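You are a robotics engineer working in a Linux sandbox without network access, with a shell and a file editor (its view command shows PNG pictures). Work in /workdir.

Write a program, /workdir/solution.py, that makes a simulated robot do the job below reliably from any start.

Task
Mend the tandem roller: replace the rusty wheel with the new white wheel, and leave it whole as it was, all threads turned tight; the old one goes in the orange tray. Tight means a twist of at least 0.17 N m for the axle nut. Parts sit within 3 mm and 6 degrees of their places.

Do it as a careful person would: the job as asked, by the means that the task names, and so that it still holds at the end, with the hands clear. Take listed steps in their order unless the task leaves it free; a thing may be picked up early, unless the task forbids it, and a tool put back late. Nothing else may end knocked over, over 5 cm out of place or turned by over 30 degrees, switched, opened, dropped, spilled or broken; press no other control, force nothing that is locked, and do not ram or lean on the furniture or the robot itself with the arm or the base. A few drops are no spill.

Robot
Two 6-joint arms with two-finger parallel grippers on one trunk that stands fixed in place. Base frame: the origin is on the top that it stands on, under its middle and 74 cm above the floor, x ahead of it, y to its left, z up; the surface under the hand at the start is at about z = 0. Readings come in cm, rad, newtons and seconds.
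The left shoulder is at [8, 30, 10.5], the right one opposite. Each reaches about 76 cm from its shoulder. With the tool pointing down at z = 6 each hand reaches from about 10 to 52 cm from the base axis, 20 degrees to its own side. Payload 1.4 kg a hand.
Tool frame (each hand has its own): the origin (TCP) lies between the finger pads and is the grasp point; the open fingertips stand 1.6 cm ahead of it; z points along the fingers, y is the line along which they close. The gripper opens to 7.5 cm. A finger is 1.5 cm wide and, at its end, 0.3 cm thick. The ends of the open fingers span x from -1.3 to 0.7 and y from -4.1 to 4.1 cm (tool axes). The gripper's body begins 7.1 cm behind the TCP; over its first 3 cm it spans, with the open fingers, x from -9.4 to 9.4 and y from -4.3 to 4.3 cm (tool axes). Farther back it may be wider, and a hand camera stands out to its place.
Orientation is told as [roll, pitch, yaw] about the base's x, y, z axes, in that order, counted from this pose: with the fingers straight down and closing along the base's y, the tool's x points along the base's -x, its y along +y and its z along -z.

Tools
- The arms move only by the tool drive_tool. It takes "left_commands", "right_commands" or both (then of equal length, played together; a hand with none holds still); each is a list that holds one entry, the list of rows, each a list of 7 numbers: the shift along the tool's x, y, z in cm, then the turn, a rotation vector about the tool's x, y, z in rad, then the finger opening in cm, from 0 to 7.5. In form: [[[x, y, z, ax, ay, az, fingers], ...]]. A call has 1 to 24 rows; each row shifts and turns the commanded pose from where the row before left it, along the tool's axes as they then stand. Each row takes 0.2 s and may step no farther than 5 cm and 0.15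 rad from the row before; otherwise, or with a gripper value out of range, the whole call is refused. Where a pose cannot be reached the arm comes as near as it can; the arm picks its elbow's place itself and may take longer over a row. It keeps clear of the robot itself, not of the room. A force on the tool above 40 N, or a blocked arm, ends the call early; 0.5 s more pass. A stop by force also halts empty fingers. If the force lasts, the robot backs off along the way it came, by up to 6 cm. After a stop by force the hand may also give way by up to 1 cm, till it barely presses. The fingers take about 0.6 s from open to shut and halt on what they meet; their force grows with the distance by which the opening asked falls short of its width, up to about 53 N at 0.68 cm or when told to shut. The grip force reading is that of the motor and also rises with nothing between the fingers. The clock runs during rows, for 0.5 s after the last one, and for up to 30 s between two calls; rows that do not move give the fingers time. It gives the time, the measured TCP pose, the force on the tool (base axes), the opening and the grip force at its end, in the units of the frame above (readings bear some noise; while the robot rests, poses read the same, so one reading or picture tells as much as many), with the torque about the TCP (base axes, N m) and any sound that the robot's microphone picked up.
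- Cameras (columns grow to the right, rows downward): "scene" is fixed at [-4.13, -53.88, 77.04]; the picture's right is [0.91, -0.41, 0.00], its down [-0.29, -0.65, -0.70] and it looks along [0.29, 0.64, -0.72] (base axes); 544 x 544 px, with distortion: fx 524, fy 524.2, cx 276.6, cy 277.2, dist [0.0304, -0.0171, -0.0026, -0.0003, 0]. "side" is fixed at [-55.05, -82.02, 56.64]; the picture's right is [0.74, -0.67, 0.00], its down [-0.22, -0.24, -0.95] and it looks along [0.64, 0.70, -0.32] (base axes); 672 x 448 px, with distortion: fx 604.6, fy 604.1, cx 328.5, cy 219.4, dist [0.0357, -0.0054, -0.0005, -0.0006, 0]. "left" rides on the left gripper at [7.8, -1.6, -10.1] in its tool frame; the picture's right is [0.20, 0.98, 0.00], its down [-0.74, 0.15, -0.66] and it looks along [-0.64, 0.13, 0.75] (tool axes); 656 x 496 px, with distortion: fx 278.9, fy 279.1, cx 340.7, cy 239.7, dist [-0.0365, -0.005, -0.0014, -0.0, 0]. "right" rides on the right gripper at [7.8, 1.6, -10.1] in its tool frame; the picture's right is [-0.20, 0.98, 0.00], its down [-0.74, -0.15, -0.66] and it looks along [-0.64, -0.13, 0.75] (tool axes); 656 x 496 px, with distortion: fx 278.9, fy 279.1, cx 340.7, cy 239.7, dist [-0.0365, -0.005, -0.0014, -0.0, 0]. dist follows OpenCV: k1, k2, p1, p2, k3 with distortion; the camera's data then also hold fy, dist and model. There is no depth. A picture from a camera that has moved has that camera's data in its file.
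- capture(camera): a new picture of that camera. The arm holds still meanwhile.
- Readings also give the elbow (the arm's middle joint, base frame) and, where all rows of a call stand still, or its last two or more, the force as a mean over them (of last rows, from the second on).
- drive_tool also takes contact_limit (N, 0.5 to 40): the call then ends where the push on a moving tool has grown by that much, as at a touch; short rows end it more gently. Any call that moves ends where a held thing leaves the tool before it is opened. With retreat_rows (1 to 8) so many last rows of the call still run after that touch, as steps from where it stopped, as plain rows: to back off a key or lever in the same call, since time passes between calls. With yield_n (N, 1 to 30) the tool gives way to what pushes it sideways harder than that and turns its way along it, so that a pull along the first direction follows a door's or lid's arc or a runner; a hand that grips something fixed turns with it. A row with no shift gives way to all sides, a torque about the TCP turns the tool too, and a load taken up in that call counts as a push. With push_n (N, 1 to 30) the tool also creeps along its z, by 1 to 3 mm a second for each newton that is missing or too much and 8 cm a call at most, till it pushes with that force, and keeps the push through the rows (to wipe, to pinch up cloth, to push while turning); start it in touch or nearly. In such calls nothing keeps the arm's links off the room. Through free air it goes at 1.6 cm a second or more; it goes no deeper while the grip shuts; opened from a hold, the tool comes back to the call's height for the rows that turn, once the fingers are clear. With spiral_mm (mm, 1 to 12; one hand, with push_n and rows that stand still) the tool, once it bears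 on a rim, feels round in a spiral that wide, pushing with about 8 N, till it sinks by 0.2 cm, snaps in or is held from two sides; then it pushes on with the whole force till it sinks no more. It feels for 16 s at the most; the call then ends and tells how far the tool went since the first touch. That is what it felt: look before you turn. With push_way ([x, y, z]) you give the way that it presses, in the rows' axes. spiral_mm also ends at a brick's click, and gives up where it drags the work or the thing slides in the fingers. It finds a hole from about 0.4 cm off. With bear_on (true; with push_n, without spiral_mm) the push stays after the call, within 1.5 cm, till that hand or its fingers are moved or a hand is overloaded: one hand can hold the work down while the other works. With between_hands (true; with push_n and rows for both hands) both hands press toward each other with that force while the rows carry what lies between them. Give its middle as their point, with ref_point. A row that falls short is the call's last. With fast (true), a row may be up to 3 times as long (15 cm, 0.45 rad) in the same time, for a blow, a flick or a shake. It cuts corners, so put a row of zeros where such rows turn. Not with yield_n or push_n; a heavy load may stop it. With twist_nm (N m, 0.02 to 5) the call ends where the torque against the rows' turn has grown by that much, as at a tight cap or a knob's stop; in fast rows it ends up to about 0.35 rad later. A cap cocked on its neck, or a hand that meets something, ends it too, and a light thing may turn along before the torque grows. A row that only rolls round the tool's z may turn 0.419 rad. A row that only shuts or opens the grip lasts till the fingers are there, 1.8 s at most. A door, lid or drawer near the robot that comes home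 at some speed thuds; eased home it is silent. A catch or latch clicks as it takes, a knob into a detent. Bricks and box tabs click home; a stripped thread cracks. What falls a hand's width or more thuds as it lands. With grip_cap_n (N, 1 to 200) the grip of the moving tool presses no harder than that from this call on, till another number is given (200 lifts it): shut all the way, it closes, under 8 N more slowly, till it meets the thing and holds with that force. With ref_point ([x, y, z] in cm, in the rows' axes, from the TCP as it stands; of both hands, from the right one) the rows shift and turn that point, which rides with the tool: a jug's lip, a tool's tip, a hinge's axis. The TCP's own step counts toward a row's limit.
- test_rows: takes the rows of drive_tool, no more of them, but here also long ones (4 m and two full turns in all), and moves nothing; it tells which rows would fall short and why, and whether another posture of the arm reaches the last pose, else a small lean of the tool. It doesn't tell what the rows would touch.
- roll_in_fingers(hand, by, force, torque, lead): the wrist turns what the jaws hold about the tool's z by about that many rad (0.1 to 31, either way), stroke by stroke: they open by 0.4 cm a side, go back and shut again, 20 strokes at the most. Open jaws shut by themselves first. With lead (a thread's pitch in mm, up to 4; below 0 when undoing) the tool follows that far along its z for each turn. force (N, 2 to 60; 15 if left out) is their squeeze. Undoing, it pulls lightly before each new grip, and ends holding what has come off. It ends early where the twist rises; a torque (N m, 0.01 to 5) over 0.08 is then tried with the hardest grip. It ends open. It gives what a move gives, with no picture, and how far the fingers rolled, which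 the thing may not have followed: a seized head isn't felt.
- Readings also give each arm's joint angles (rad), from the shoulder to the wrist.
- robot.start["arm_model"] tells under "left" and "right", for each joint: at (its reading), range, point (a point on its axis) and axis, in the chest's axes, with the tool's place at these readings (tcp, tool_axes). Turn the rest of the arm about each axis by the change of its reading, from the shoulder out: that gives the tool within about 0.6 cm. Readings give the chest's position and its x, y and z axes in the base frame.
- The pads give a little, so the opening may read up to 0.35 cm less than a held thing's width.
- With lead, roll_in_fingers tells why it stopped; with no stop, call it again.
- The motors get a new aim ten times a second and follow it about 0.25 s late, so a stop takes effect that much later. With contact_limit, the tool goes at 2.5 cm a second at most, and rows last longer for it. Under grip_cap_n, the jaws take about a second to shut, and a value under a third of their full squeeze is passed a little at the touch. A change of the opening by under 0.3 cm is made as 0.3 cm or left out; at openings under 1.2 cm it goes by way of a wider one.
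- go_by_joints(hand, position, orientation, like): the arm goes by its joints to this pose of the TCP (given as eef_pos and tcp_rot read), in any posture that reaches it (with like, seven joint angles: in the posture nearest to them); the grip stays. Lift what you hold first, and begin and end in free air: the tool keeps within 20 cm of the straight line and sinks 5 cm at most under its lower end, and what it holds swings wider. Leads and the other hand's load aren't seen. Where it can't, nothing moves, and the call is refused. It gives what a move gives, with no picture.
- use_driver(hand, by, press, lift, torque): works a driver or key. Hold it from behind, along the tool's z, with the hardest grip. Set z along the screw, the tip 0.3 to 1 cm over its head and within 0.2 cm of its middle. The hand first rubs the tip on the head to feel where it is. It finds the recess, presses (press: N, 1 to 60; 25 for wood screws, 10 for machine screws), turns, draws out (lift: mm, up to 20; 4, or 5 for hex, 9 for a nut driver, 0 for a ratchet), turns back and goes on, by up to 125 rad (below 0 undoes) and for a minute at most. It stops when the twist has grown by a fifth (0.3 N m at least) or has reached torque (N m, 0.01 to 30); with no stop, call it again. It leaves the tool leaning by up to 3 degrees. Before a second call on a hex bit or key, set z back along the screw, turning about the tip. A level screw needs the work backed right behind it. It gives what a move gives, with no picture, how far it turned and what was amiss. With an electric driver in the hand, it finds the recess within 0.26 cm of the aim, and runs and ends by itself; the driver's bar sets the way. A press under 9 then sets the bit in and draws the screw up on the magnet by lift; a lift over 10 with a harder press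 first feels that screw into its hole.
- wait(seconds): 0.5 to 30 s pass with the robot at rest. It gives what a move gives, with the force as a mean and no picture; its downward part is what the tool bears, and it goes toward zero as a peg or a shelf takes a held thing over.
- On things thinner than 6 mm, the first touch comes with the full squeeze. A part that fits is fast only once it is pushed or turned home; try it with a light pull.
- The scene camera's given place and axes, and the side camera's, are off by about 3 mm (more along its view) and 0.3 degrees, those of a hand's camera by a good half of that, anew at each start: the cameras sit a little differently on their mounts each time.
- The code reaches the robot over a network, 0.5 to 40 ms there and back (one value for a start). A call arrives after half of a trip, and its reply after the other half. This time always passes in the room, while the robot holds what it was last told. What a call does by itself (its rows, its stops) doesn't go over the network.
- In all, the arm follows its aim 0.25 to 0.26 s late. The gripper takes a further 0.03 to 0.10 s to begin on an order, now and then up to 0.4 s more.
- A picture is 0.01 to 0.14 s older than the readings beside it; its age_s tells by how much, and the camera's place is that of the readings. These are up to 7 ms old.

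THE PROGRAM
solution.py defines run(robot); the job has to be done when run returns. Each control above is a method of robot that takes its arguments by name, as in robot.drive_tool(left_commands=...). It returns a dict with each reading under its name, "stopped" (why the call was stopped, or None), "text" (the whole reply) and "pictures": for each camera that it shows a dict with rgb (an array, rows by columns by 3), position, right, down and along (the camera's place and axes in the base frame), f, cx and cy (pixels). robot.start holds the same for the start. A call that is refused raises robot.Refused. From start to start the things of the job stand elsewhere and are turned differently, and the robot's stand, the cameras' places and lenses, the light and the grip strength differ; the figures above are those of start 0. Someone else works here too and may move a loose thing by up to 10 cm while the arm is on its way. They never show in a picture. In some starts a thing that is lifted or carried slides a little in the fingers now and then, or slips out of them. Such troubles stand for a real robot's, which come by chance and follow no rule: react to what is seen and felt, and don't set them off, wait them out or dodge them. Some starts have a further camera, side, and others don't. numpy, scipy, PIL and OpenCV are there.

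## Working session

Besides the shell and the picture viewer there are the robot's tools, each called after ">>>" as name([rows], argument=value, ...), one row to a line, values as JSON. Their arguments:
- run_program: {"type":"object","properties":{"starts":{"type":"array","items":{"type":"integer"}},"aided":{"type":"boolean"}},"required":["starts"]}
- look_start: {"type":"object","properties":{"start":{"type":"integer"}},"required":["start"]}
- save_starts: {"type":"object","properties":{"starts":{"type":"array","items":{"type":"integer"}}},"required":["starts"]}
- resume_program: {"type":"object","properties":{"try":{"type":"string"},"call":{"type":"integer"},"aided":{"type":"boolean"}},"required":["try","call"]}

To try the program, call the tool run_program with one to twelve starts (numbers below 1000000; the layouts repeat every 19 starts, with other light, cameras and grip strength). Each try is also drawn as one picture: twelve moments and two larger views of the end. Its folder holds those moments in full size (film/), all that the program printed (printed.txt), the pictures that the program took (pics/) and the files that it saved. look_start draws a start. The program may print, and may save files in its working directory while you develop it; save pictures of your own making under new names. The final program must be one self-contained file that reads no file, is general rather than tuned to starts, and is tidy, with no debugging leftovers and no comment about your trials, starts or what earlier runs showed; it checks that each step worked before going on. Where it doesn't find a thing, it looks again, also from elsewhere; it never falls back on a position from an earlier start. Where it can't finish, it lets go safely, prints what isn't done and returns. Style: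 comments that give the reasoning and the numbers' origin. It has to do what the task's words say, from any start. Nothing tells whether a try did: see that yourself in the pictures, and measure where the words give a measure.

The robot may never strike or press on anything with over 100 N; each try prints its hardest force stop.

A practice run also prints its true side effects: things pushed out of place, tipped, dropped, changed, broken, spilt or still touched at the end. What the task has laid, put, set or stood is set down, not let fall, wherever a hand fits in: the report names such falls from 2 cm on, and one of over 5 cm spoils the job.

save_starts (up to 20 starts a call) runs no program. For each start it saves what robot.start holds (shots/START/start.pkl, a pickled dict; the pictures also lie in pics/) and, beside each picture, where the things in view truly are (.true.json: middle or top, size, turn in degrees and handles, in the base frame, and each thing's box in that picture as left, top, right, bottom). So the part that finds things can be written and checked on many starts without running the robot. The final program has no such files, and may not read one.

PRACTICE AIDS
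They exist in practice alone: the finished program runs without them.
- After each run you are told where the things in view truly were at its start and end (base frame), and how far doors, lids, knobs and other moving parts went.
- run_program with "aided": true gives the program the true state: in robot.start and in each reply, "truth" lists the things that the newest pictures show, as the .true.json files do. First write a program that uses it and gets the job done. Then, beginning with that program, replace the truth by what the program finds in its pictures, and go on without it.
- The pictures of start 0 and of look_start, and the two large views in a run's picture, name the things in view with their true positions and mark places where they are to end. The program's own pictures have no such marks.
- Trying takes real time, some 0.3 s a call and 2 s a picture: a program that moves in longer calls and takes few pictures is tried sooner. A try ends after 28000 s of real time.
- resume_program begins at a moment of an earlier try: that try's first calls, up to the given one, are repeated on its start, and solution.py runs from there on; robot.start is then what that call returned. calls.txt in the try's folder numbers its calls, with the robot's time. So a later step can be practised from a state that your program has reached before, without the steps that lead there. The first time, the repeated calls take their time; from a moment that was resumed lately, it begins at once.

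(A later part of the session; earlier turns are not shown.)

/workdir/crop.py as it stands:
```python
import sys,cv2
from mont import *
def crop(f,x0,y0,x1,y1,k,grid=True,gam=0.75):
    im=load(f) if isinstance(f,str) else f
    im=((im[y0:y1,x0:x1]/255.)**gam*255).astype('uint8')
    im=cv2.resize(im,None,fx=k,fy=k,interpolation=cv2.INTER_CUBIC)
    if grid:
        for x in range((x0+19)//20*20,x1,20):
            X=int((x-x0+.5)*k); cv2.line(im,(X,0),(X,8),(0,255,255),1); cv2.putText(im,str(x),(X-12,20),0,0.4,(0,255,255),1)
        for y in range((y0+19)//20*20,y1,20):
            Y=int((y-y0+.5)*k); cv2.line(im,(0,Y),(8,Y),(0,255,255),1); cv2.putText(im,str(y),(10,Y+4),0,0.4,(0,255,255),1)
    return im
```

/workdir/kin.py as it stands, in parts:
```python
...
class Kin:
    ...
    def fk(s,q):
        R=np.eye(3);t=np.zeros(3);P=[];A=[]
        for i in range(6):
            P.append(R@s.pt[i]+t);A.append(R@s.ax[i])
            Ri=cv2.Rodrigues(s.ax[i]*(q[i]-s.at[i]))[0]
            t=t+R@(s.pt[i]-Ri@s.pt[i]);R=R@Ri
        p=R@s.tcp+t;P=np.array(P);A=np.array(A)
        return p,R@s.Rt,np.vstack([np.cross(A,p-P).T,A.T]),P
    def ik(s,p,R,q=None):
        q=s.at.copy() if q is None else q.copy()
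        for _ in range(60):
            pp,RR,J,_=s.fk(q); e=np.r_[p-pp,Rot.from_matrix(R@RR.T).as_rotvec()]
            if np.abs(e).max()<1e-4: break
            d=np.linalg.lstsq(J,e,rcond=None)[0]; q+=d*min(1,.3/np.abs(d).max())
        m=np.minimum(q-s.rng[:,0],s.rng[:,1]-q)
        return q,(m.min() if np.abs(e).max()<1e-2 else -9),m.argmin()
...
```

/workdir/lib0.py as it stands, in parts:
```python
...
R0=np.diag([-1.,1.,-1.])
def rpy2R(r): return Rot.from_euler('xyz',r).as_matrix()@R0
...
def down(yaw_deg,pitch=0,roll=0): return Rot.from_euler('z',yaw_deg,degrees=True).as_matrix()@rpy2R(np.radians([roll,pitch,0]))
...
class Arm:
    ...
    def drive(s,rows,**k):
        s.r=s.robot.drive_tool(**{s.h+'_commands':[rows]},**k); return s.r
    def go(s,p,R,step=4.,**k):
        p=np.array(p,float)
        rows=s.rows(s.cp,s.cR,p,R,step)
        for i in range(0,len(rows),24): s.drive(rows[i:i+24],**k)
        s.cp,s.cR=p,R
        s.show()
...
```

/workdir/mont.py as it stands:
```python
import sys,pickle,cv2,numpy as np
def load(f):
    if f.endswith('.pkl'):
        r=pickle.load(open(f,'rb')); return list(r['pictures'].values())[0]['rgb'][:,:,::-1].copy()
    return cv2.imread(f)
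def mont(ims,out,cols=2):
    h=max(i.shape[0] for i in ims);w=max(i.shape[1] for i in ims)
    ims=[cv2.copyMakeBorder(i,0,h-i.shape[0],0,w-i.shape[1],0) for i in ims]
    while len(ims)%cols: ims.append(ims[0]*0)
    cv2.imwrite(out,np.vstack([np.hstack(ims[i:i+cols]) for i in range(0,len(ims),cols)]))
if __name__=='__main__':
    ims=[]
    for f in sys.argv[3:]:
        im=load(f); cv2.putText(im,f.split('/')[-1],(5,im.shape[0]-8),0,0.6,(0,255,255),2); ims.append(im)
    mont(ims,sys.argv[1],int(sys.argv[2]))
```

```bash
cd /workdir; cat > vis.py <<'EOF'
import pickle,numpy as np,cv2
from scipy.optimize import least_squares
from scipy.spatial.transform import Rotation as Rot
def pic(f): return list(pickle.load(open(f,'rb'))['pictures'].values())[0]
def expm(w): return cv2.Rodrigues(np.asarray(w,float))[0]
class View:
    def __init__(s,p):
        s.rgb=p['rgb']; s.pos=np.array(p['position'],float)
        U,_,Vt=np.linalg.svd(np.array([p['right'],p['down'],p['along']]).T); s.R=U@Vt
        s.pos0,s.R0=s.pos.copy(),s.R.copy()
        s.f=np.array([p['f'],p.get('fy',p['f'])]); s.c=np.array([p['cx'],p['cy']]); s.d=np.array(p.get('dist',np.zeros(5)),float)
        s.h,s.w=s.rgb.shape[:2]
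        im=cv2.GaussianBlur(s.rgb.astype(np.float32),(0,0),0.6); s.im=im
        s.lum=im.mean(2); s.blue=(im[...,2]-im[...,0])
    def project(s,P,pos=None,R=None):
        X=(np.asarray(P,float)-(s.pos if pos is None else pos))@(s.R if R is None else R)
        x=X[...,0]/X[...,2];y=X[...,1]/X[...,2];r=x*x+y*y;k1,k2,p1,p2,k3=s.d
        g=1+r*(k1+r*(k2+r*k3))
        return np.stack([x*g+2*p1*x*y+p2*(r+2*x*x),y*g+p1*(r+2*y*y)+2*p2*x*y],-1)*s.f+s.c
def box_outline(lo,hi,cam,step=.4,inset=.25):
    """silhouette points of an axis-aligned box: P,T,outward"""
    P=[];T=[];O=[]
    for ax in (0,1):
        for sg in (-1,1):
            e=hi[ax] if sg>0 else lo[ax]; o=1-ax
            n=max(2,int((hi[o]-lo[o])/step+.5)) if not isinstance(step,tuple) else step[o]
            t=np.linspace(lo[o]+inset,hi[o]-inset,n)
            p=np.zeros((n,3));p[:,ax]=e;p[:,o]=t;p[:,2]=lo[2] if (cam[ax]-e)*sg>0 else hi[2]
            P.append(p);T.append(np.tile(np.eye(3)[o],(n,1)));O.append(np.tile(np.eye(3)[ax]*sg,(n,1)))
    return np.vstack(P),np.vstack(T),np.vstack(O)
def hits_box(P,cam,lo,hi):
    d=cam-P
    with np.errstate(all='ignore'):
        a=(np.array(lo)-P)/d;b=(np.array(hi)-P)/d
    t0=np.minimum(a,b).max(1);t1=np.maximum(a,b).min(1)
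    return (t0<t1)&(t1>0.002)
def normals(v,P,T,O):
    uv=v.project(P);t=v.project(P+.01*T)-uv;t/=np.linalg.norm(t,axis=1)[:,None]
    n=np.stack([t[:,1],-t[:,0]],1);n*=np.sign(((v.project(P+.01*O)-uv)*n).sum(1))[:,None]
    return uv,n,t
def search(img,uv,n,t,reach,sign):
    s=np.arange(-reach-1,reach+1.01,.5)
    g=uv[:,None,None]+s[None,:,None,None]*n[:,None,None]+np.array([-1.5,0,1.5])[None,None,:,None]*t[:,None,None]
    g=g.reshape(len(uv),-1,2).astype(np.float32)
    pr=cv2.remap(img,g[...,0],g[...,1],cv2.INTER_CUBIC,borderMode=cv2.BORDER_REPLICATE).reshape(len(uv),len(s),3).mean(2)
    d=(pr[:,2:]-pr[:,:-2])*sign;s=s[1:-1]
    k=d[:,1:-1].argmax(1)+1;i=np.arange(len(uv))
    a,b,c=d[i,k-1],d[i,k],d[i,k+1]
    ok=(b>=a)&(b>=c)
    off=s[k]+.5*np.clip(.5*(a-c)/np.minimum(a-2*b+c,-1e-6),-.5,.5)
    return off,b*ok
EOF
cat > ba1.py <<'EOF'
from vis import *
from crop import *
import sys
names=dict(x0=-4.44,x1=5.46,bl=12.51,bz=1.1,cx=.72,cw=.88,cy0=9.29,cy1=12.23,cz0=1.5,cz=1.89,px0=-1.38,px1=2.82,pl=10.23,pz=1.44,nr=1.2,sl=8.5,sx0=-1.4,sx1=2.8,hr=.3)
def G(v): return type('g',(),dict(zip(names,v)))
def model(g,cam):
    out=[]
    out.append((*box_outline((g.x0,-g.bl,0),(g.x1,g.bl,g.bz),cam,(20,50)),'lum',1,'base'))
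    for s in (-1,1):
        y=sorted((s*g.cy0,s*g.cy1))
        out.append((*box_outline((g.cx-g.cw,y[0],g.cz0),(g.cx+g.cw,y[1],g.cz),cam,(5,8)),'blue',-1,'clamp'))
    P,T,O=box_outline((g.px0,-g.pl,g.bz),(g.px1,g.pl,g.pz),cam,(14,60))
    P[:,2]=g.pz
    out.append((P,T,O,'lum',-1,'back'))
    P,T,O=box_outline((g.sx0,-g.sl,3.3),(g.sx1,g.sl,3.6),cam,(10,40),.5)
    P[:,2]=3.6
    out.append((P,T,O,'lum',-1,'plate'))
    for s in (-1,1):
        c=np.array([0,s*3.6,4.9]); a=np.arctan2(c[1]-cam[1],c[0]-cam[0])+np.linspace(-1.3,1.3,16)
        O=np.c_[np.cos(a),np.sin(a),0*a];T=np.c_[-np.sin(a),np.cos(a),0*a]
        out.append((c+g.nr*O,T,O,'blue',1,'nut'))
    return out
def visible(g,P,cam,kind):
    ok=np.ones(len(P),bool)
    if kind in('base','clamp','back'):
        ok&=~hits_box(P,cam,(-1.6,-8.7,1.6),(3,8.7,3.7))&~hits_box(P,cam,(2.4,-1.8,3),(3,1.8,5))
        for s in(-1,1): ok&=~hits_box(P,cam,(-2.5,s*3.6-2.5,1.6),(2.5,s*3.6+2.5,3.3))&~hits_box(P,cam,(-1.3,s*3.6-1.3,3.6),(1.3,s*3.6+1.3,5))
    if kind in('base','back'):
        for s in(-1,1): ok&=~hits_box(P,cam,(-.4,s*10.75-1.7,1.2),(1.8,s*10.75+1.7,2))
    if kind=='back': ok&=np.abs(P[:,1])>8.7
    if kind=='plate':
        ok&=(np.abs(P[:,1])>2)&(P[:,0]>2)|(np.abs(P[:,1])>7)
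        for s in(-1,1): ok&=~hits_box(P,cam,(-1.3,s*3.6-1.3,3.6),(1.3,s*3.6+1.3,5))
    return ok
FM={}
def fmask(v):
    m=np.zeros((v.h,v.w),np.uint8)
    if v.hand=='right': pl=[(262,208),(278,208),(292,350),(445,372),(412,180),(430,182),(575,315),(520,496),(200,496),(143,385),(180,310)]
    else: pl=[(252,178),(272,178),(225,385),(400,360),(410,205),(432,205),(565,395),(500,496),(160,496),(92,325)]
    cv2.fillPoly(m,[np.array(pl)],1);return m
def measure(v,g,reach):
    M=[]
    m=fmask(v)
    for j,(P,T,O,ch,sg,kind) in enumerate(model(g,v.pos)):
        uv,n,t=normals(v,P,T,O)
        ok=visible(g,P,v.pos,kind)&(uv>3).all(1)&(uv<(v.w-4,v.h-4)).all(1)
        ok[ok]&=m[uv[ok,1].astype(int),uv[ok,0].astype(int)]==0
        off,st=search(getattr(v,ch),uv,n,t,reach,sg)
        ok&=st>3
        M.append((ok,uv+off[:,None]*n,n))
    return M
def resid(v,g,M,d,cat=True):
    R=expm(d[:3])@v.R;pos=v.pos+d[3:]
    r=[((v.project(e[0][ok],pos,R)-q[ok])*n[ok]).sum(1) for e,(ok,q,n) in zip(model(g,v.pos),M)]
    return np.concatenate(r) if cat else r
def track(v,g):
    best=None;p0,R0=v.pos.copy(),v.R.copy()
    for w in [(0,0,0),(.04,0,0),(-.04,0,0),(0,.04,0),(0,-.04,0)]:
        v.pos,v.R=p0.copy(),expm(w)@R0
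        for reach in (20,12,8,4,2):
            M=measure(v,g,reach)
            s=least_squares(lambda d:np.r_[resid(v,g,M,d),d[:3]*reach*3,d[3:]*reach*.3],np.zeros(6),loss='cauchy',f_scale=reach/5,max_nfev=15)
            v.R=expm(s.x[:3])@v.R;v.pos=v.pos+s.x[3:]
        sc=(np.abs(s.fun)<.6).sum()
        if best is None or sc>best[0]: best=(sc,v.pos.copy(),v.R.copy())
    v.pos,v.R=best[1:]
    return best[0]
def draw(v,g,k=2):
    im=cv2.resize(v.rgb[:,:,::-1],None,fx=k,fy=k,interpolation=cv2.INTER_CUBIC)
    M=measure(v,g,2);r=resid(v,g,M,np.zeros(6),False)
    for e,(ok,q,n),rr in zip(model(g,v.pos),M,r):
        for p,x in zip(v.project(e[0][ok]),rr): cv2.circle(im,tuple(((p+.5)*k-.5).round().astype(int)),1,(0,255,0) if abs(x)<.5 else (0,0,255),-1)
    return im
if __name__=='__main__':
    O=np.array([32.8,1,0]);V=[]
    x=np.array(list(names.values()))
    for k in 'abcdehjkl':
        v=View(pic(f'runs/003_start0/{k}.pkl'));v.hand='right' if k<'j' else 'left';v.pos=v.pos-O
        print(k,track(v,G(x)),np.degrees(Rot.from_matrix(v.R@v.R0.T).as_rotvec()).round(2),(v.pos+O-v.pos0).round(2));V.append(v)
    for it in range(3):
        Ms=[measure(v,G(x),2) for v in V];n=len(x);x0=x.copy()
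        def f(z):
            for v in V: v.c=np.array([340.7,239.7])+z[-2:]
            return np.concatenate([resid(v,G(z[:n]),M,z[n+6*i:n+6*i+6]) for i,(v,M) in enumerate(zip(V,Ms))]+[(z[:n]-x0)*.5])
        s=least_squares(f,np.r_[x,np.zeros(6*len(V)+2)],loss='cauchy',f_scale=.3,max_nfev=20)
        x=s.x[:n]
        for i,v in enumerate(V):
            d=s.x[n+6*i:n+6*i+6];v.R=expm(d[:3])@v.R;v.pos=v.pos+d[3:]
        print({k:round(float(a),3) for k,a in zip(names,x)},s.x[-2:],np.median(np.abs(s.fun)))
    for v in V: print(np.degrees(Rot.from_matrix(v.R@v.R0.T).as_rotvec()).round(2),(v.pos+O-v.pos0).round(2))
    mont([draw(V[i],G(x))[:700,250:1300] for i in (1,2,6,8)],'tmp/a.png',2)
EOF
time python3 ba1.py
```

```text
a 258 [-2.32  1.06  2.89] [ 0.11 -0.64  0.22]
b 228 [-2.58  1.5   2.58] [ 0.1  -0.6   0.17]
c 223 [-2.2   0.82  1.95] [ 0.98 -0.79  0.18]
d 184 [-2.69  0.36  1.93] [ 0.97 -0.13  0.09]
e 201 [-2.35  0.96  2.95] [ 0.66 -0.85  0.38]
h 134 [-4.74  0.07  2.19] [ 0.07 -1.4  -0.76]
j 200 [-1.09 -0.77 -1.45] [ 0.03 -0.43 -0.69]
k 205 [-1.18 -0.88 -0.84] [-0.14 -0.57 -0.86]
l 156 [-1.24 -1.37 -1.2 ] [-0.64 -0.47 -0.5 ]
{'x0': -4.47, 'x1': 5.47, 'bl': 12.492, 'bz': 1.134, 'cx': 0.696, 'cw': 0.894, 'cy0': 9.236, 'cy1': 12.21, 'cz0': 1.658, 'cz': 1.964, 'px0': -1.396, 'px1': 2.793, 'pl': 10.199, 'pz': 1.476, 'nr': 1.154, 'sl': 8.511, 'sx0': -1.408, 'sx1': 2.813, 'hr': 0.3} [-1.32650565 -0.34364618] 0.11112304998060765
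{'x0': -4.469, 'x1': 5.467, 'bl': 12.491, 'bz': 1.138, 'cx': 0.694, 'cw': 0.891, 'cy0': 9.234, 'cy1': 12.21, 'cz0': 1.663, 'cz': 1.967, 'px0': -1.397, 'px1': 2.79, 'pl': 10.198, 'pz': 1.479, 'nr': 1.153, 'sl': 8.516, 'sx0': -1.41, 'sx1': 2.812, 'hr': 0.3} [-0.00498257 -0.00060199] 0.11792063709813866
{'x0': -4.47, 'x1': 5.462, 'bl': 12.483, 'bz': 1.144, 'cx': 0.692, 'cw': 0.894, 'cy0': 9.226, 'cy1': 12.202, 'cz0': 1.728, 'cz': 1.968, 'px0': -1.398, 'px1': 2.787, 'pl': 10.191, 'pz': 1.489, 'nr': 1.155, 'sl': 8.511, 'sx0': -1.409, 'sx1': 2.812, 'hr': 0.3} [-1.30070194 -0.53108771] 0.10904652275595317
[-2.28  0.72  2.89] [-0.09 -0.77  0.14]
[-2.58  1.12  2.56] [-0.09 -0.68  0.12]
[-2.54  0.79  1.78] [ 1.01 -0.69  0.27]
[-2.42  0.91  1.67] [ 1.17 -0.2  -0.03]
[-2.27  0.56  2.97] [ 0.54 -0.94  0.36]
[-4.82  0.22  2.04] [ 0.02 -1.4  -0.73]
[-1.31 -1.04 -1.71] [-0.11 -0.39 -0.74]
[-1.16 -0.74 -1.02] [-0.19 -0.45 -0.79]
[-1.39 -0.59 -1.09] [-0.48 -0.36 -0.61]
real	0m32.807s
user	0m37.205s
sys	0m0.213s
```

View /workdir/tmp/a.png

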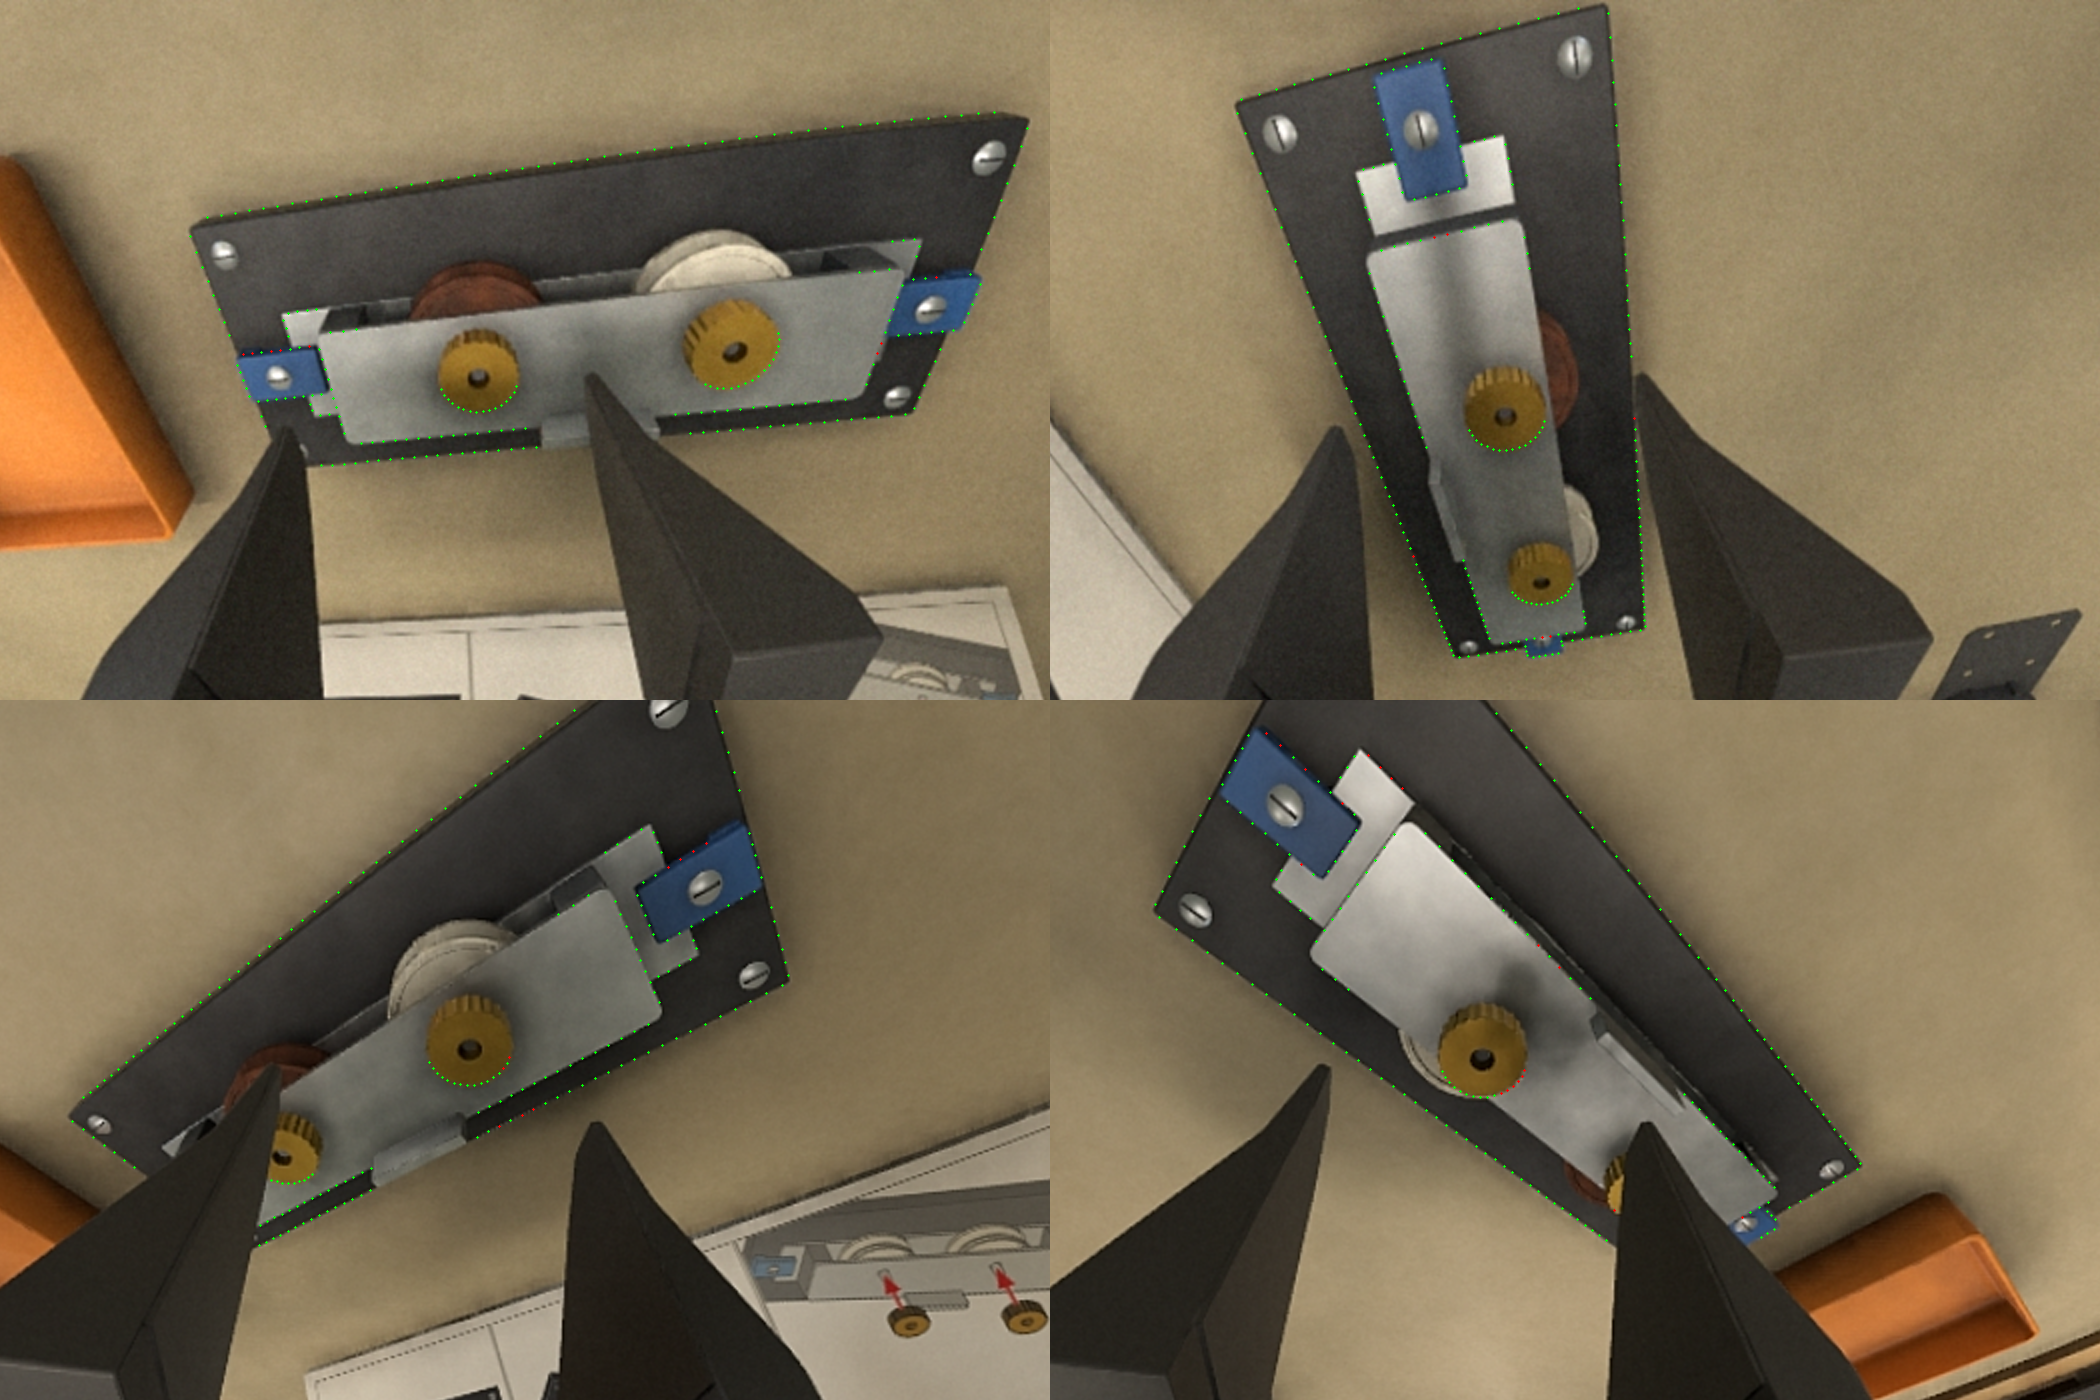

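```bash
cd /workdir; cat lib0.py > solution.py; cat >> solution.py <<'EOF'
def run(robot):
    rng=np.random.default_rng(0)
    T=[t for t in robot.start['truth']['things'] if t['name']=='axle nut'] if isinstance(robot.start['truth'],dict) else [t for t in robot.start['truth'] if t['name']=='axle nut']
    T=sorted([t['centre'] for t in T],key=lambda c:c[1]); D=[]
    for h,c,sg in (('right',T[0],1),('left',T[-1],-1)):
        A=Arm(robot,h); home=A.cp.copy(),A.cR.copy()
        def rec(snap):
            d=dict(h=h,cp=A.cp.copy(),cR=A.cR.copy(),r={k:v for k,v in A.r.items() if k not in('truth','pictures')})
            if snap: d['pic']=robot.capture(camera=h)['pictures'][h]
            D.append(d)
        A.show=lambda *a:None
        for g in (7.5,6,4.8,3.6,2.4,1.2,0):
            A.grip=g; A.drive([[0,0,0,0,0,0,g]]*3); rec(True); D[-1]['fing']=1
        A.grip=5
        c=np.array([c[0],c[1],8.5])
        for i in range(48):
            if i%6==0:
                p=c+rng.uniform(-1,1,3)*[2,2,.7]; R=down(sg*rng.uniform(-20,110))
            else:
                k=[1,.5,.2][i%3]
                p=A.cp+rng.uniform(-1,1,3)*k*[1,1,.5]; p[2]=np.clip(p[2],8,9.3); R=Rot.from_rotvec(rng.uniform(-1,1,3)*.04*k).as_matrix()@A.cR
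            A.go(p,R); rec(False)
            A.drive([[0,0,0,0,0,0,A.grip]]*3); rec(i%2==0)
        print(robot.test_rows(**{h+'_commands':[[[0,0,0,0,0,0,5]]]})['text'])
        A.go(*home)
    pickle.dump((dict(robot.start),T,D),open('data.pkl','wb'))
EOF
```

```text
(no output)
```

>>> run_program(starts=[0,2], aided=true)

```text
start 0: the program ran to its end; ended at 228 s after 272 calls; force stops 0; side effects: none; picture: runs/004_start0/film.png
truly, at the start (base frame, cm): white wheel middle [32.8, 4.6, 2.4], turned -90.0 degrees; white wheel middle [18.0, 23.2, 0.8], turned -49.0 degrees; side plate middle [33.5, 1.0, 4.1], turned -90.0 degrees; axle nut middle [32.8, 4.6, 4.2], turned -90.0 degrees; axle nut middle [32.8, -2.6, 4.2], turned -90.0 degrees; rusty wheel middle [32.8, -2.6, 2.4], turned -90.0 degrees; orange tray top [32.8, -22.5, 0.4], turned -90.0 degrees; orange tray middle [32.8, -22.5, 1.5], turned -90.0 degrees; plate gasket middle [35.8, -43.5, 2.0], turned 0.0 degrees; parts board middle [33.8, -46.5, 0.9], turned -90.0 degrees; plate nut middle [22.0, -40.7, 1.5], turned -90.0 degrees; backplate middle [35.8, -50.7, 2.1], turned 0.0 degrees; plate nut middle [22.0, -46.3, 1.5], turned -90.0 degrees; thumb turn middle [22.0, -52.1, 1.9], turned -90.0 degrees; leaflet middle [59.7, 1.9, 13.3], turned -90.0 degrees; door offcut middle [37.8, -69.0, 3.2], turned -90.0 degrees
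truly, at the end (base frame, cm): white wheel middle [32.8, 4.6, 2.4], turned -90.0 degrees; white wheel middle [18.0, 23.2, 0.8], turned -49.0 degrees; side plate middle [33.5, 1.0, 4.1], turned -90.0 degrees; axle nut middle [32.8, 4.6, 4.2], turned -90.0 degrees; axle nut middle [32.8, -2.6, 4.2], turned -90.0 degrees; rusty wheel middle [32.8, -2.6, 2.4], turned -90.0 degrees; orange tray top [32.8, -22.5, 0.4], turned -90.0 degrees; orange tray middle [32.8, -22.5, 1.5], turned -90.0 degrees; plate gasket middle [35.8, -43.5, 2.0], turned 0.0 degrees; parts board middle [33.8, -46.5, 0.9], turned -90.0 degrees; plate nut middle [22.0, -40.7, 1.5], turned -90.0 degrees; backplate middle [35.8, -50.7, 2.1], turned 0.0 degrees; plate nut middle [22.0, -46.3, 1.5], turned -90.0 degrees; thumb turn middle [22.0, -52.1, 1.9], turned -90.0 degrees; leaflet middle [59.7, 1.9, 13.3], turned -90.0 degrees; door offcut middle [37.8, -69.0, 3.2], turned -90.0 degrees
every row is in reach
every row is in reach

start 2: the program ran to its end; ended at 227 s after 272 calls; force stops 0; side effects: none; picture: runs/004_start2/film.png
truly, at the start (base frame, cm): white wheel middle [27.8, 4.6, 2.4], turned -90.0 degrees; white wheel middle [12.4, 9.2, 0.8], turned 175.0 degrees; side plate middle [28.5, 1.0, 4.1], turned -90.0 degrees; axle nut middle [27.8, 4.6, 4.2], turned -90.0 degrees; axle nut middle [27.8, -2.6, 4.2], turned -90.0 degrees; rusty wheel middle [27.8, -2.6, 2.4], turned -90.0 degrees; orange tray top [27.8, -22.5, 0.4], turned -90.0 degrees; orange tray middle [27.8, -22.5, 1.5], turned -90.0 degrees; leaflet middle [50.8, 13.8, 13.3], turned -90.0 degrees; plate gasket middle [30.8, -43.5, 2.0], turned 0.0 degrees; parts board middle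 [28.8, -46.5, 0.9], turned -90.0 degrees; backplate middle [30.8, -50.7, 2.1], turned 0.0 degrees; plate nut middle [17.0, -40.7, 1.5], turned -90.0 degrees; plate nut middle [17.0, -46.3, 1.5], turned -90.0 degrees; door offcut middle [32.8, -69.0, 3.2], turned -90.0 degrees; leaflet middle [53.9, -69.0, 13.3], turned -90.0 degrees
truly, at the end (base frame, cm): white wheel middle [27.8, 4.6, 2.4], turned -90.0 degrees; white wheel middle [12.4, 9.2, 0.8], turned 175.0 degrees; side plate middle [28.5, 1.0, 4.1], turned -90.0 degrees; axle nut middle [27.8, 4.6, 4.2], turned -90.0 degrees; axle nut middle [27.8, -2.6, 4.2], turned -90.0 degrees; rusty wheel middle [27.8, -2.6, 2.4], turned -90.0 degrees; orange tray top [27.8, -22.5, 0.4], turned -90.0 degrees; orange tray middle [27.8, -22.5, 1.5], turned -90.0 degrees; leaflet middle [50.8, 13.8, 13.3], turned -90.0 degrees; plate gasket middle [30.8, -43.5, 2.0], turned 0.0 degrees; parts board middle [28.8, -46.5, 0.9], turned -90.0 degrees; backplate middle [30.8, -50.7, 2.1], turned 0.0 degrees; plate nut middle [17.0, -40.7, 1.5], turned -90.0 degrees; plate nut middle [17.0, -46.3, 1.5], turned -90.0 degrees; thumb turn middle [17.0, -52.1, 1.9], turned -90.0 degrees; door offcut middle [32.8, -69.0, 3.2], turned -90.0 degrees
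every row is in reach
every row is in reach
```

```bash
cd /workdir; cat > an1.py <<'EOF'
from kin import *
import sys
np.set_printoptions(linewidth=200,suppress=True,precision=3)
for run in sys.argv[1:2]:
  st,T,D=pickle.load(open(run+'/data.pkl','rb'))
  for h in ('right',):
    K=Kin(st,h);prev=None
    for i,d in enumerate([d for d in D if d['h']==h]):
        q=np.array(d['r'][h+'_joint angles'])[K.idx]
        p,R,J,_=K.fk(q)
        qc=K.ik(d['cp'],d['cR'],q)[0]
        qr=K.ik(np.array(d['r'][h+'_eef_pos']),rpy2R(d['r'][h+'_tcp_rot']),q)[0]
        J=J.copy();J[:3]/=100
        tau=J.T@np.r_[d['r'][h+'_wrist_force'],d['r'][h+'_wrist_torque']]
        if prev is not None and 6<i<55: print(i,'dq',((q-prev)*1000).round().astype(int),'\tlag',((qc-q)*1000).round().astype(int),'\ttau',tau.round(2),'\tfk',((qr-q)*1000).round().astype(int))
        prev=q
EOF
python3 an1.py runs/004_start0
```

```text
7 dq [ 668   49   82 -145   -1  935] 	lag [ -4  18 -15  -8  12  34] 	tau [ 0.3   0.68  1.78  1.29  0.11 -0.28] 	fk [ 1 -2  1 -2 -1 -1]
8 dq [ 2  0 -2  0  1 26] 	lag [ -6  18 -13  -8  11   8] 	tau [ 0.26  0.73  1.76  1.28  0.01 -0.28] 	fk [ 0 -1  0  0  0  0]
9 dq [  0  15 -33   0  -1   0] 	lag [ -5  22 -15   3   3  -9] 	tau [ 0.03  0.63  1.71  1.31  0.11 -0.2 ] 	fk [ 0  0  0  0 -1  0]
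10 dq [ 0  0  0 -1  0 -1] 	lag [ -5  22 -15   4   3  -8] 	tau [ 0.53  0.15  1.16  1.06 -0.14 -0.14] 	fk [-1  0 -1  2 -1  0]
11 dq [-2  6 -9  7  1  0] 	lag [ -8  22 -17  10   6  -7] 	tau [-0.08  0.51  1.43  1.08  0.12 -0.15] 	fk [ 1 -1  1  1 -2  1]
12 dq [0 0 0 1 0 0] 	lag [ -8  22 -17   9   6  -7] 	tau [ 0.59  1.19  2.16  1.35 -0.09 -0.15] 	fk [ 1  0 -2  3  0  1]
13 dq [ 0  3 -9 -3 25 17] 	lag [ -7  15  -5 -12  10   6] 	tau [ 0.2   0.24  0.91  0.78 -0.06 -0.17] 	fk [ 1 -1  3 -1  1  1]
14 dq [ 0  0  0 -4  0  0] 	lag [-7 15 -5 -8 10  6] 	tau [ 0.01  0.24  0.83  0.71  0.01 -0.14] 	fk [ 1 -2  3  0  1  0]
15 dq [ -2  33 -43  16  -2  -3] 	lag [ -8  14 -11  11   3 -13] 	tau [ 0.3   0.58  1.56  1.21 -0.03 -0.13] 	fk [ 0 -1 -1  0  0 -1]
16 dq [ 0  0 -2  5  0 -2] 	lag [ -8  14  -9   6   3 -11] 	tau [ 0.35  0.75  1.94  1.46 -0.02 -0.19] 	fk [ 1 -1  1  2  1  0]
17 dq [ 0  0  0  2  2 -2] 	lag [ -5  15 -13   4   6 -10] 	tau [ 0.39  0.66  1.96  1.56 -0.07 -0.18] 	fk [ 1  0  1  0 -1  1]
18 dq [0 0 0 0 0 0] 	lag [ -5  15 -13   4   6 -10] 	tau [ 0.17  1.08  2.09  1.38  0.08 -0.21] 	fk [1 0 0 0 0 0]
19 dq [  184     5    14    17    -7 -1754] 	lag [  5 -26  16 -14  -7 -37] 	tau [ 0.07 -0.43 -1.3  -1.01  0.07 -0.09] 	fk [ 0 -1  1 -1  0  0]
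20 dq [  0  -1   5  -7  -2 -24] 	lag [  5 -25  11  -7  -5 -13] 	tau [ 0.04 -0.5  -1.63 -1.27  0.07 -0.1 ] 	fk [ 0 -1  2 -1  1  0]
21 dq [-4  0  0  2  0 -7] 	lag [ -1  -8 -15   9  -3  -9] 	tau [-0.12  1.03  1.15  0.45 -0.06  0.12] 	fk [-1  1  0  2  0 -2]
22 dq [0 0 0 0 0 0] 	lag [ -1  -8 -15   9  -3  -9] 	tau [-0.11  0.69  0.71  0.21  0.02  0.09] 	fk [-1  1 -1  2  0 -2]
23 dq [ 4  1 -1  0  2  0] 	lag [  0 -12  -8  -1  -2  -9] 	tau [ 0.07  0.79  0.83  0.29 -0.15  0.09] 	fk [ 0 -1  0  0  1  0]
24 dq [ 0  0 -2  0  0  0] 	lag [  0 -12  -6  -1  -2  -9] 	tau [-0.35  0.68  0.94  0.46  0.07  0.07] 	fk [ 0 -1  1  1  1  0]
25 dq [ -6   0 -44  26  14   1] 	lag [-1 11 -5 12 17 10] 	tau [ 0.19  0.3   1.11  0.91 -0.2   0.12] 	fk [ 0  0 -1  0  1  0]
26 dq [ 0  0 -2  7  5  0] 	lag [-1 11 -3  5 12 10] 	tau [-0.13 -0.02  0.74  0.77 -0.07  0.06] 	fk [ 1  1 -1  3  1 -1]
27 dq [  6  14 -14   7  12  18] 	lag [  3  20 -17  15  14  15] 	tau [-0.1   0.76  2.09  1.6  -0.16  0.17] 	fk [-1  0  0  1  1  1]
28 dq [ 0  0 -1  6  2  3] 	lag [  3  20 -16   9  12  12] 	tau [-0.26  0.96  1.78  1.16 -0.1   0.13] 	fk [-1  1  0  0 -1  0]
29 dq [ 0  0 -2 -2  0  0] 	lag [ 8  9  4 -2 14 10] 	tau [-0.04 -0.34 -0.16  0.09  0.04 -0.02] 	fk [-2  2 -1  2 -1 -2]
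30 dq [0 0 2 0 0 0] 	lag [ 8  9  2 -2 14 10] 	tau [ 0.13 -0.18 -0.23 -0.08 -0.   -0.06] 	fk [-1  1 -3  2 -1 -1]
31 dq [  1 -78 152 -58 -26 -83] 	lag [  9 -18   1 -16 -14 -25] 	tau [-0.09 -0.51 -1.61 -1.22  0.18 -0.19] 	fk [ 1  1  0  1 -1  0]
32 dq [  2  -5   1 -12  -7 -18] 	lag [  7 -13   0  -4  -7  -7] 	tau [-0.06 -0.37 -1.35 -1.06  0.13 -0.1 ] 	fk [-1  0  0  1  0  1]
33 dq [ 7  1  0  2 -4 -9] 	lag [ 10   1 -23   7  -5  -9] 	tau [-0.26  0.79  0.99  0.4   0.03  0.1 ] 	fk [ 0  1 -2  2  0  0]
34 dq [ 2  0 -1  0  0 -1] 	lag [  8   1 -22   7  -5  -8] 	tau [ 0.15  0.2   0.39  0.22 -0.11  0.09] 	fk [ 0  2 -2  2  0  0]
35 dq [ 0  0 -6  2  0 -2] 	lag [  4   5 -24   9  -5 -14] 	tau [-0.02  0.41  1.02  0.7  -0.06  0.18] 	fk [-1 -1  1 -1  0  1]
36 dq [0 0 0 0 0 0] 	lag [  4   5 -24   9  -5 -14] 	tau [ 0.01  0.7   1.32  0.81 -0.1   0.17] 	fk [-1 -1  0 -1  0 -1]
37 dq [  9 -12  16 -28   0 -11] 	lag [  8 -22   6 -15  -4  -8] 	tau [-0.11 -0.66 -1.69 -1.19  0.2  -0.14] 	fk [-1  0  0 -2  1  2]
38 dq [ 0 -2  0 -9  0 -1] 	lag [  8 -20   6  -6  -4  -7] 	tau [-0.26 -0.77 -1.64 -1.04  0.3  -0.18] 	fk [-1 -2  2  0  1  1]
39 dq [ -2   0  -7   0 -14 -21] 	lag [  0   5 -18   0 -15 -14] 	tau [-0.3   0.98  1.42  0.72 -0.04  0.18] 	fk [-2  0 -1  1  0  1]
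40 dq [ 0  0 -2  0 -1 -4] 	lag [  0   5 -16   0 -14 -10] 	tau [-0.42  0.47  1.21  0.89  0.1   0.16] 	fk [-1  1  0  2 -1  1]
41 dq [ 0  0 -5  0 -4  2] 	lag [  4   4 -13  -1 -12  -3] 	tau [ 0.01  0.66  1.44  0.96 -0.07  0.16] 	fk [-1  1 -2  2 -2 -1]
42 dq [ 2  0  0  0 -2  0] 	lag [  2   4 -13  -1 -10  -3] 	tau [-0.13  0.53  1.07  0.69 -0.03  0.12] 	fk [-2  2 -3  3  0  0]
43 dq [ -63  229 -363  145    9  826] 	lag [-6 19 -8 12  9 37] 	tau [ 0.09  0.97  1.99  1.59 -0.1  -0.01] 	fk [-1 -1  1  0  0 -1]
44 dq [-2  0 -2  8  0 27] 	lag [-4 19 -6  4  9 10] 	tau [-0.16  1.03  2.    1.56  0.04 -0.05] 	fk [ 1  0  2 -1  1  0]
45 dq [ 0  9 -8  2 -2 13] 	lag [-2 20 -9 -1  1 18] 	tau [-0.49  0.46  1.65  1.58  0.21 -0.08] 	fk [ 1 -2  2 -2  1 -1]
46 dq [0 0 0 0 0 3] 	lag [-2 20 -9 -1  1 15] 	tau [ 0.    0.55  1.54  1.38 -0.03 -0.01] 	fk [ 0 -1  1 -2 -1  0]
47 dq [ -2   7 -14   7   0   5] 	lag [-7 14  1 -1 -4 10] 	tau [ 0.22  0.87  1.95  1.66 -0.04  0.01] 	fk [ 1 -1  0  1 -1  1]
48 dq [0 0 0 4 0 2] 	lag [-7 14  1 -5 -4  8] 	tau [ 0.05  0.9   2.11  1.78 -0.   -0.03] 	fk [ 0  0 -1  1  0  0]
49 dq [-36  24 -34  28 -12 -16] 	lag [ -3  23 -14  14 -14 -14] 	tau [-0.13  0.91  2.12  1.82  0.05  0.09] 	fk [ 0 -1  2 -1  0  1]
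50 dq [-2  5 -8 12 -7 -5] 	lag [-1 18 -6  2 -7 -9] 	tau [0.14 1.37 2.34 1.74 0.03 0.08] 	fk [0 0 1 0 1 0]
51 dq [5 2 3 0 4 2] 	lag [  0  -7  23 -10   7   4] 	tau [ 0.17 -1.01 -1.13 -0.59 -0.17  0.04] 	fk [ 0 -1  1  0  1  0]
52 dq [-2  0  0  2  1  0] 	lag [  2  -7  23 -12   6   4] 	tau [-0.22 -0.03 -0.24 -0.25  0.07 -0.06] 	fk [ 1 -2  4 -3  0 -1]
53 dq [0 0 0 0 0 0] 	lag [  2  -9  23 -13   8   5] 	tau [-0.08 -0.19 -0.24 -0.13 -0.02 -0.05] 	fk [ 1 -2  4 -3  0 -1]
54 dq [0 0 0 0 0 0] 	lag [  2  -9  23 -13   8   5] 	tau [ 0.03 -0.2  -0.26 -0.13 -0.03 -0.03] 	fk [ 1  0  1 -1  0 -1]
```

```bash
cd /workdir; python3 -c "
from crop import *
st,T,D=pickle.load(open('runs/004_start0/data.pkl','rb'))
F=[d for d in D if 'fing' in d]
print([d['r'][d['h']+'_gripper_width'] for d in F])
mont([crop(F[i]['pic']['rgb'][:,:,::-1],140,160,580,420,1.5,gam=.55) for i in (0,2,4,6,11,13)],'tmp/a.png',2)
"
```

```text
[7.51, 5.98, 4.79, 3.6, 2.41, 1.19, 0.0, 7.51, 5.98, 4.79, 3.6, 2.41, 1.19, 0.0]
```

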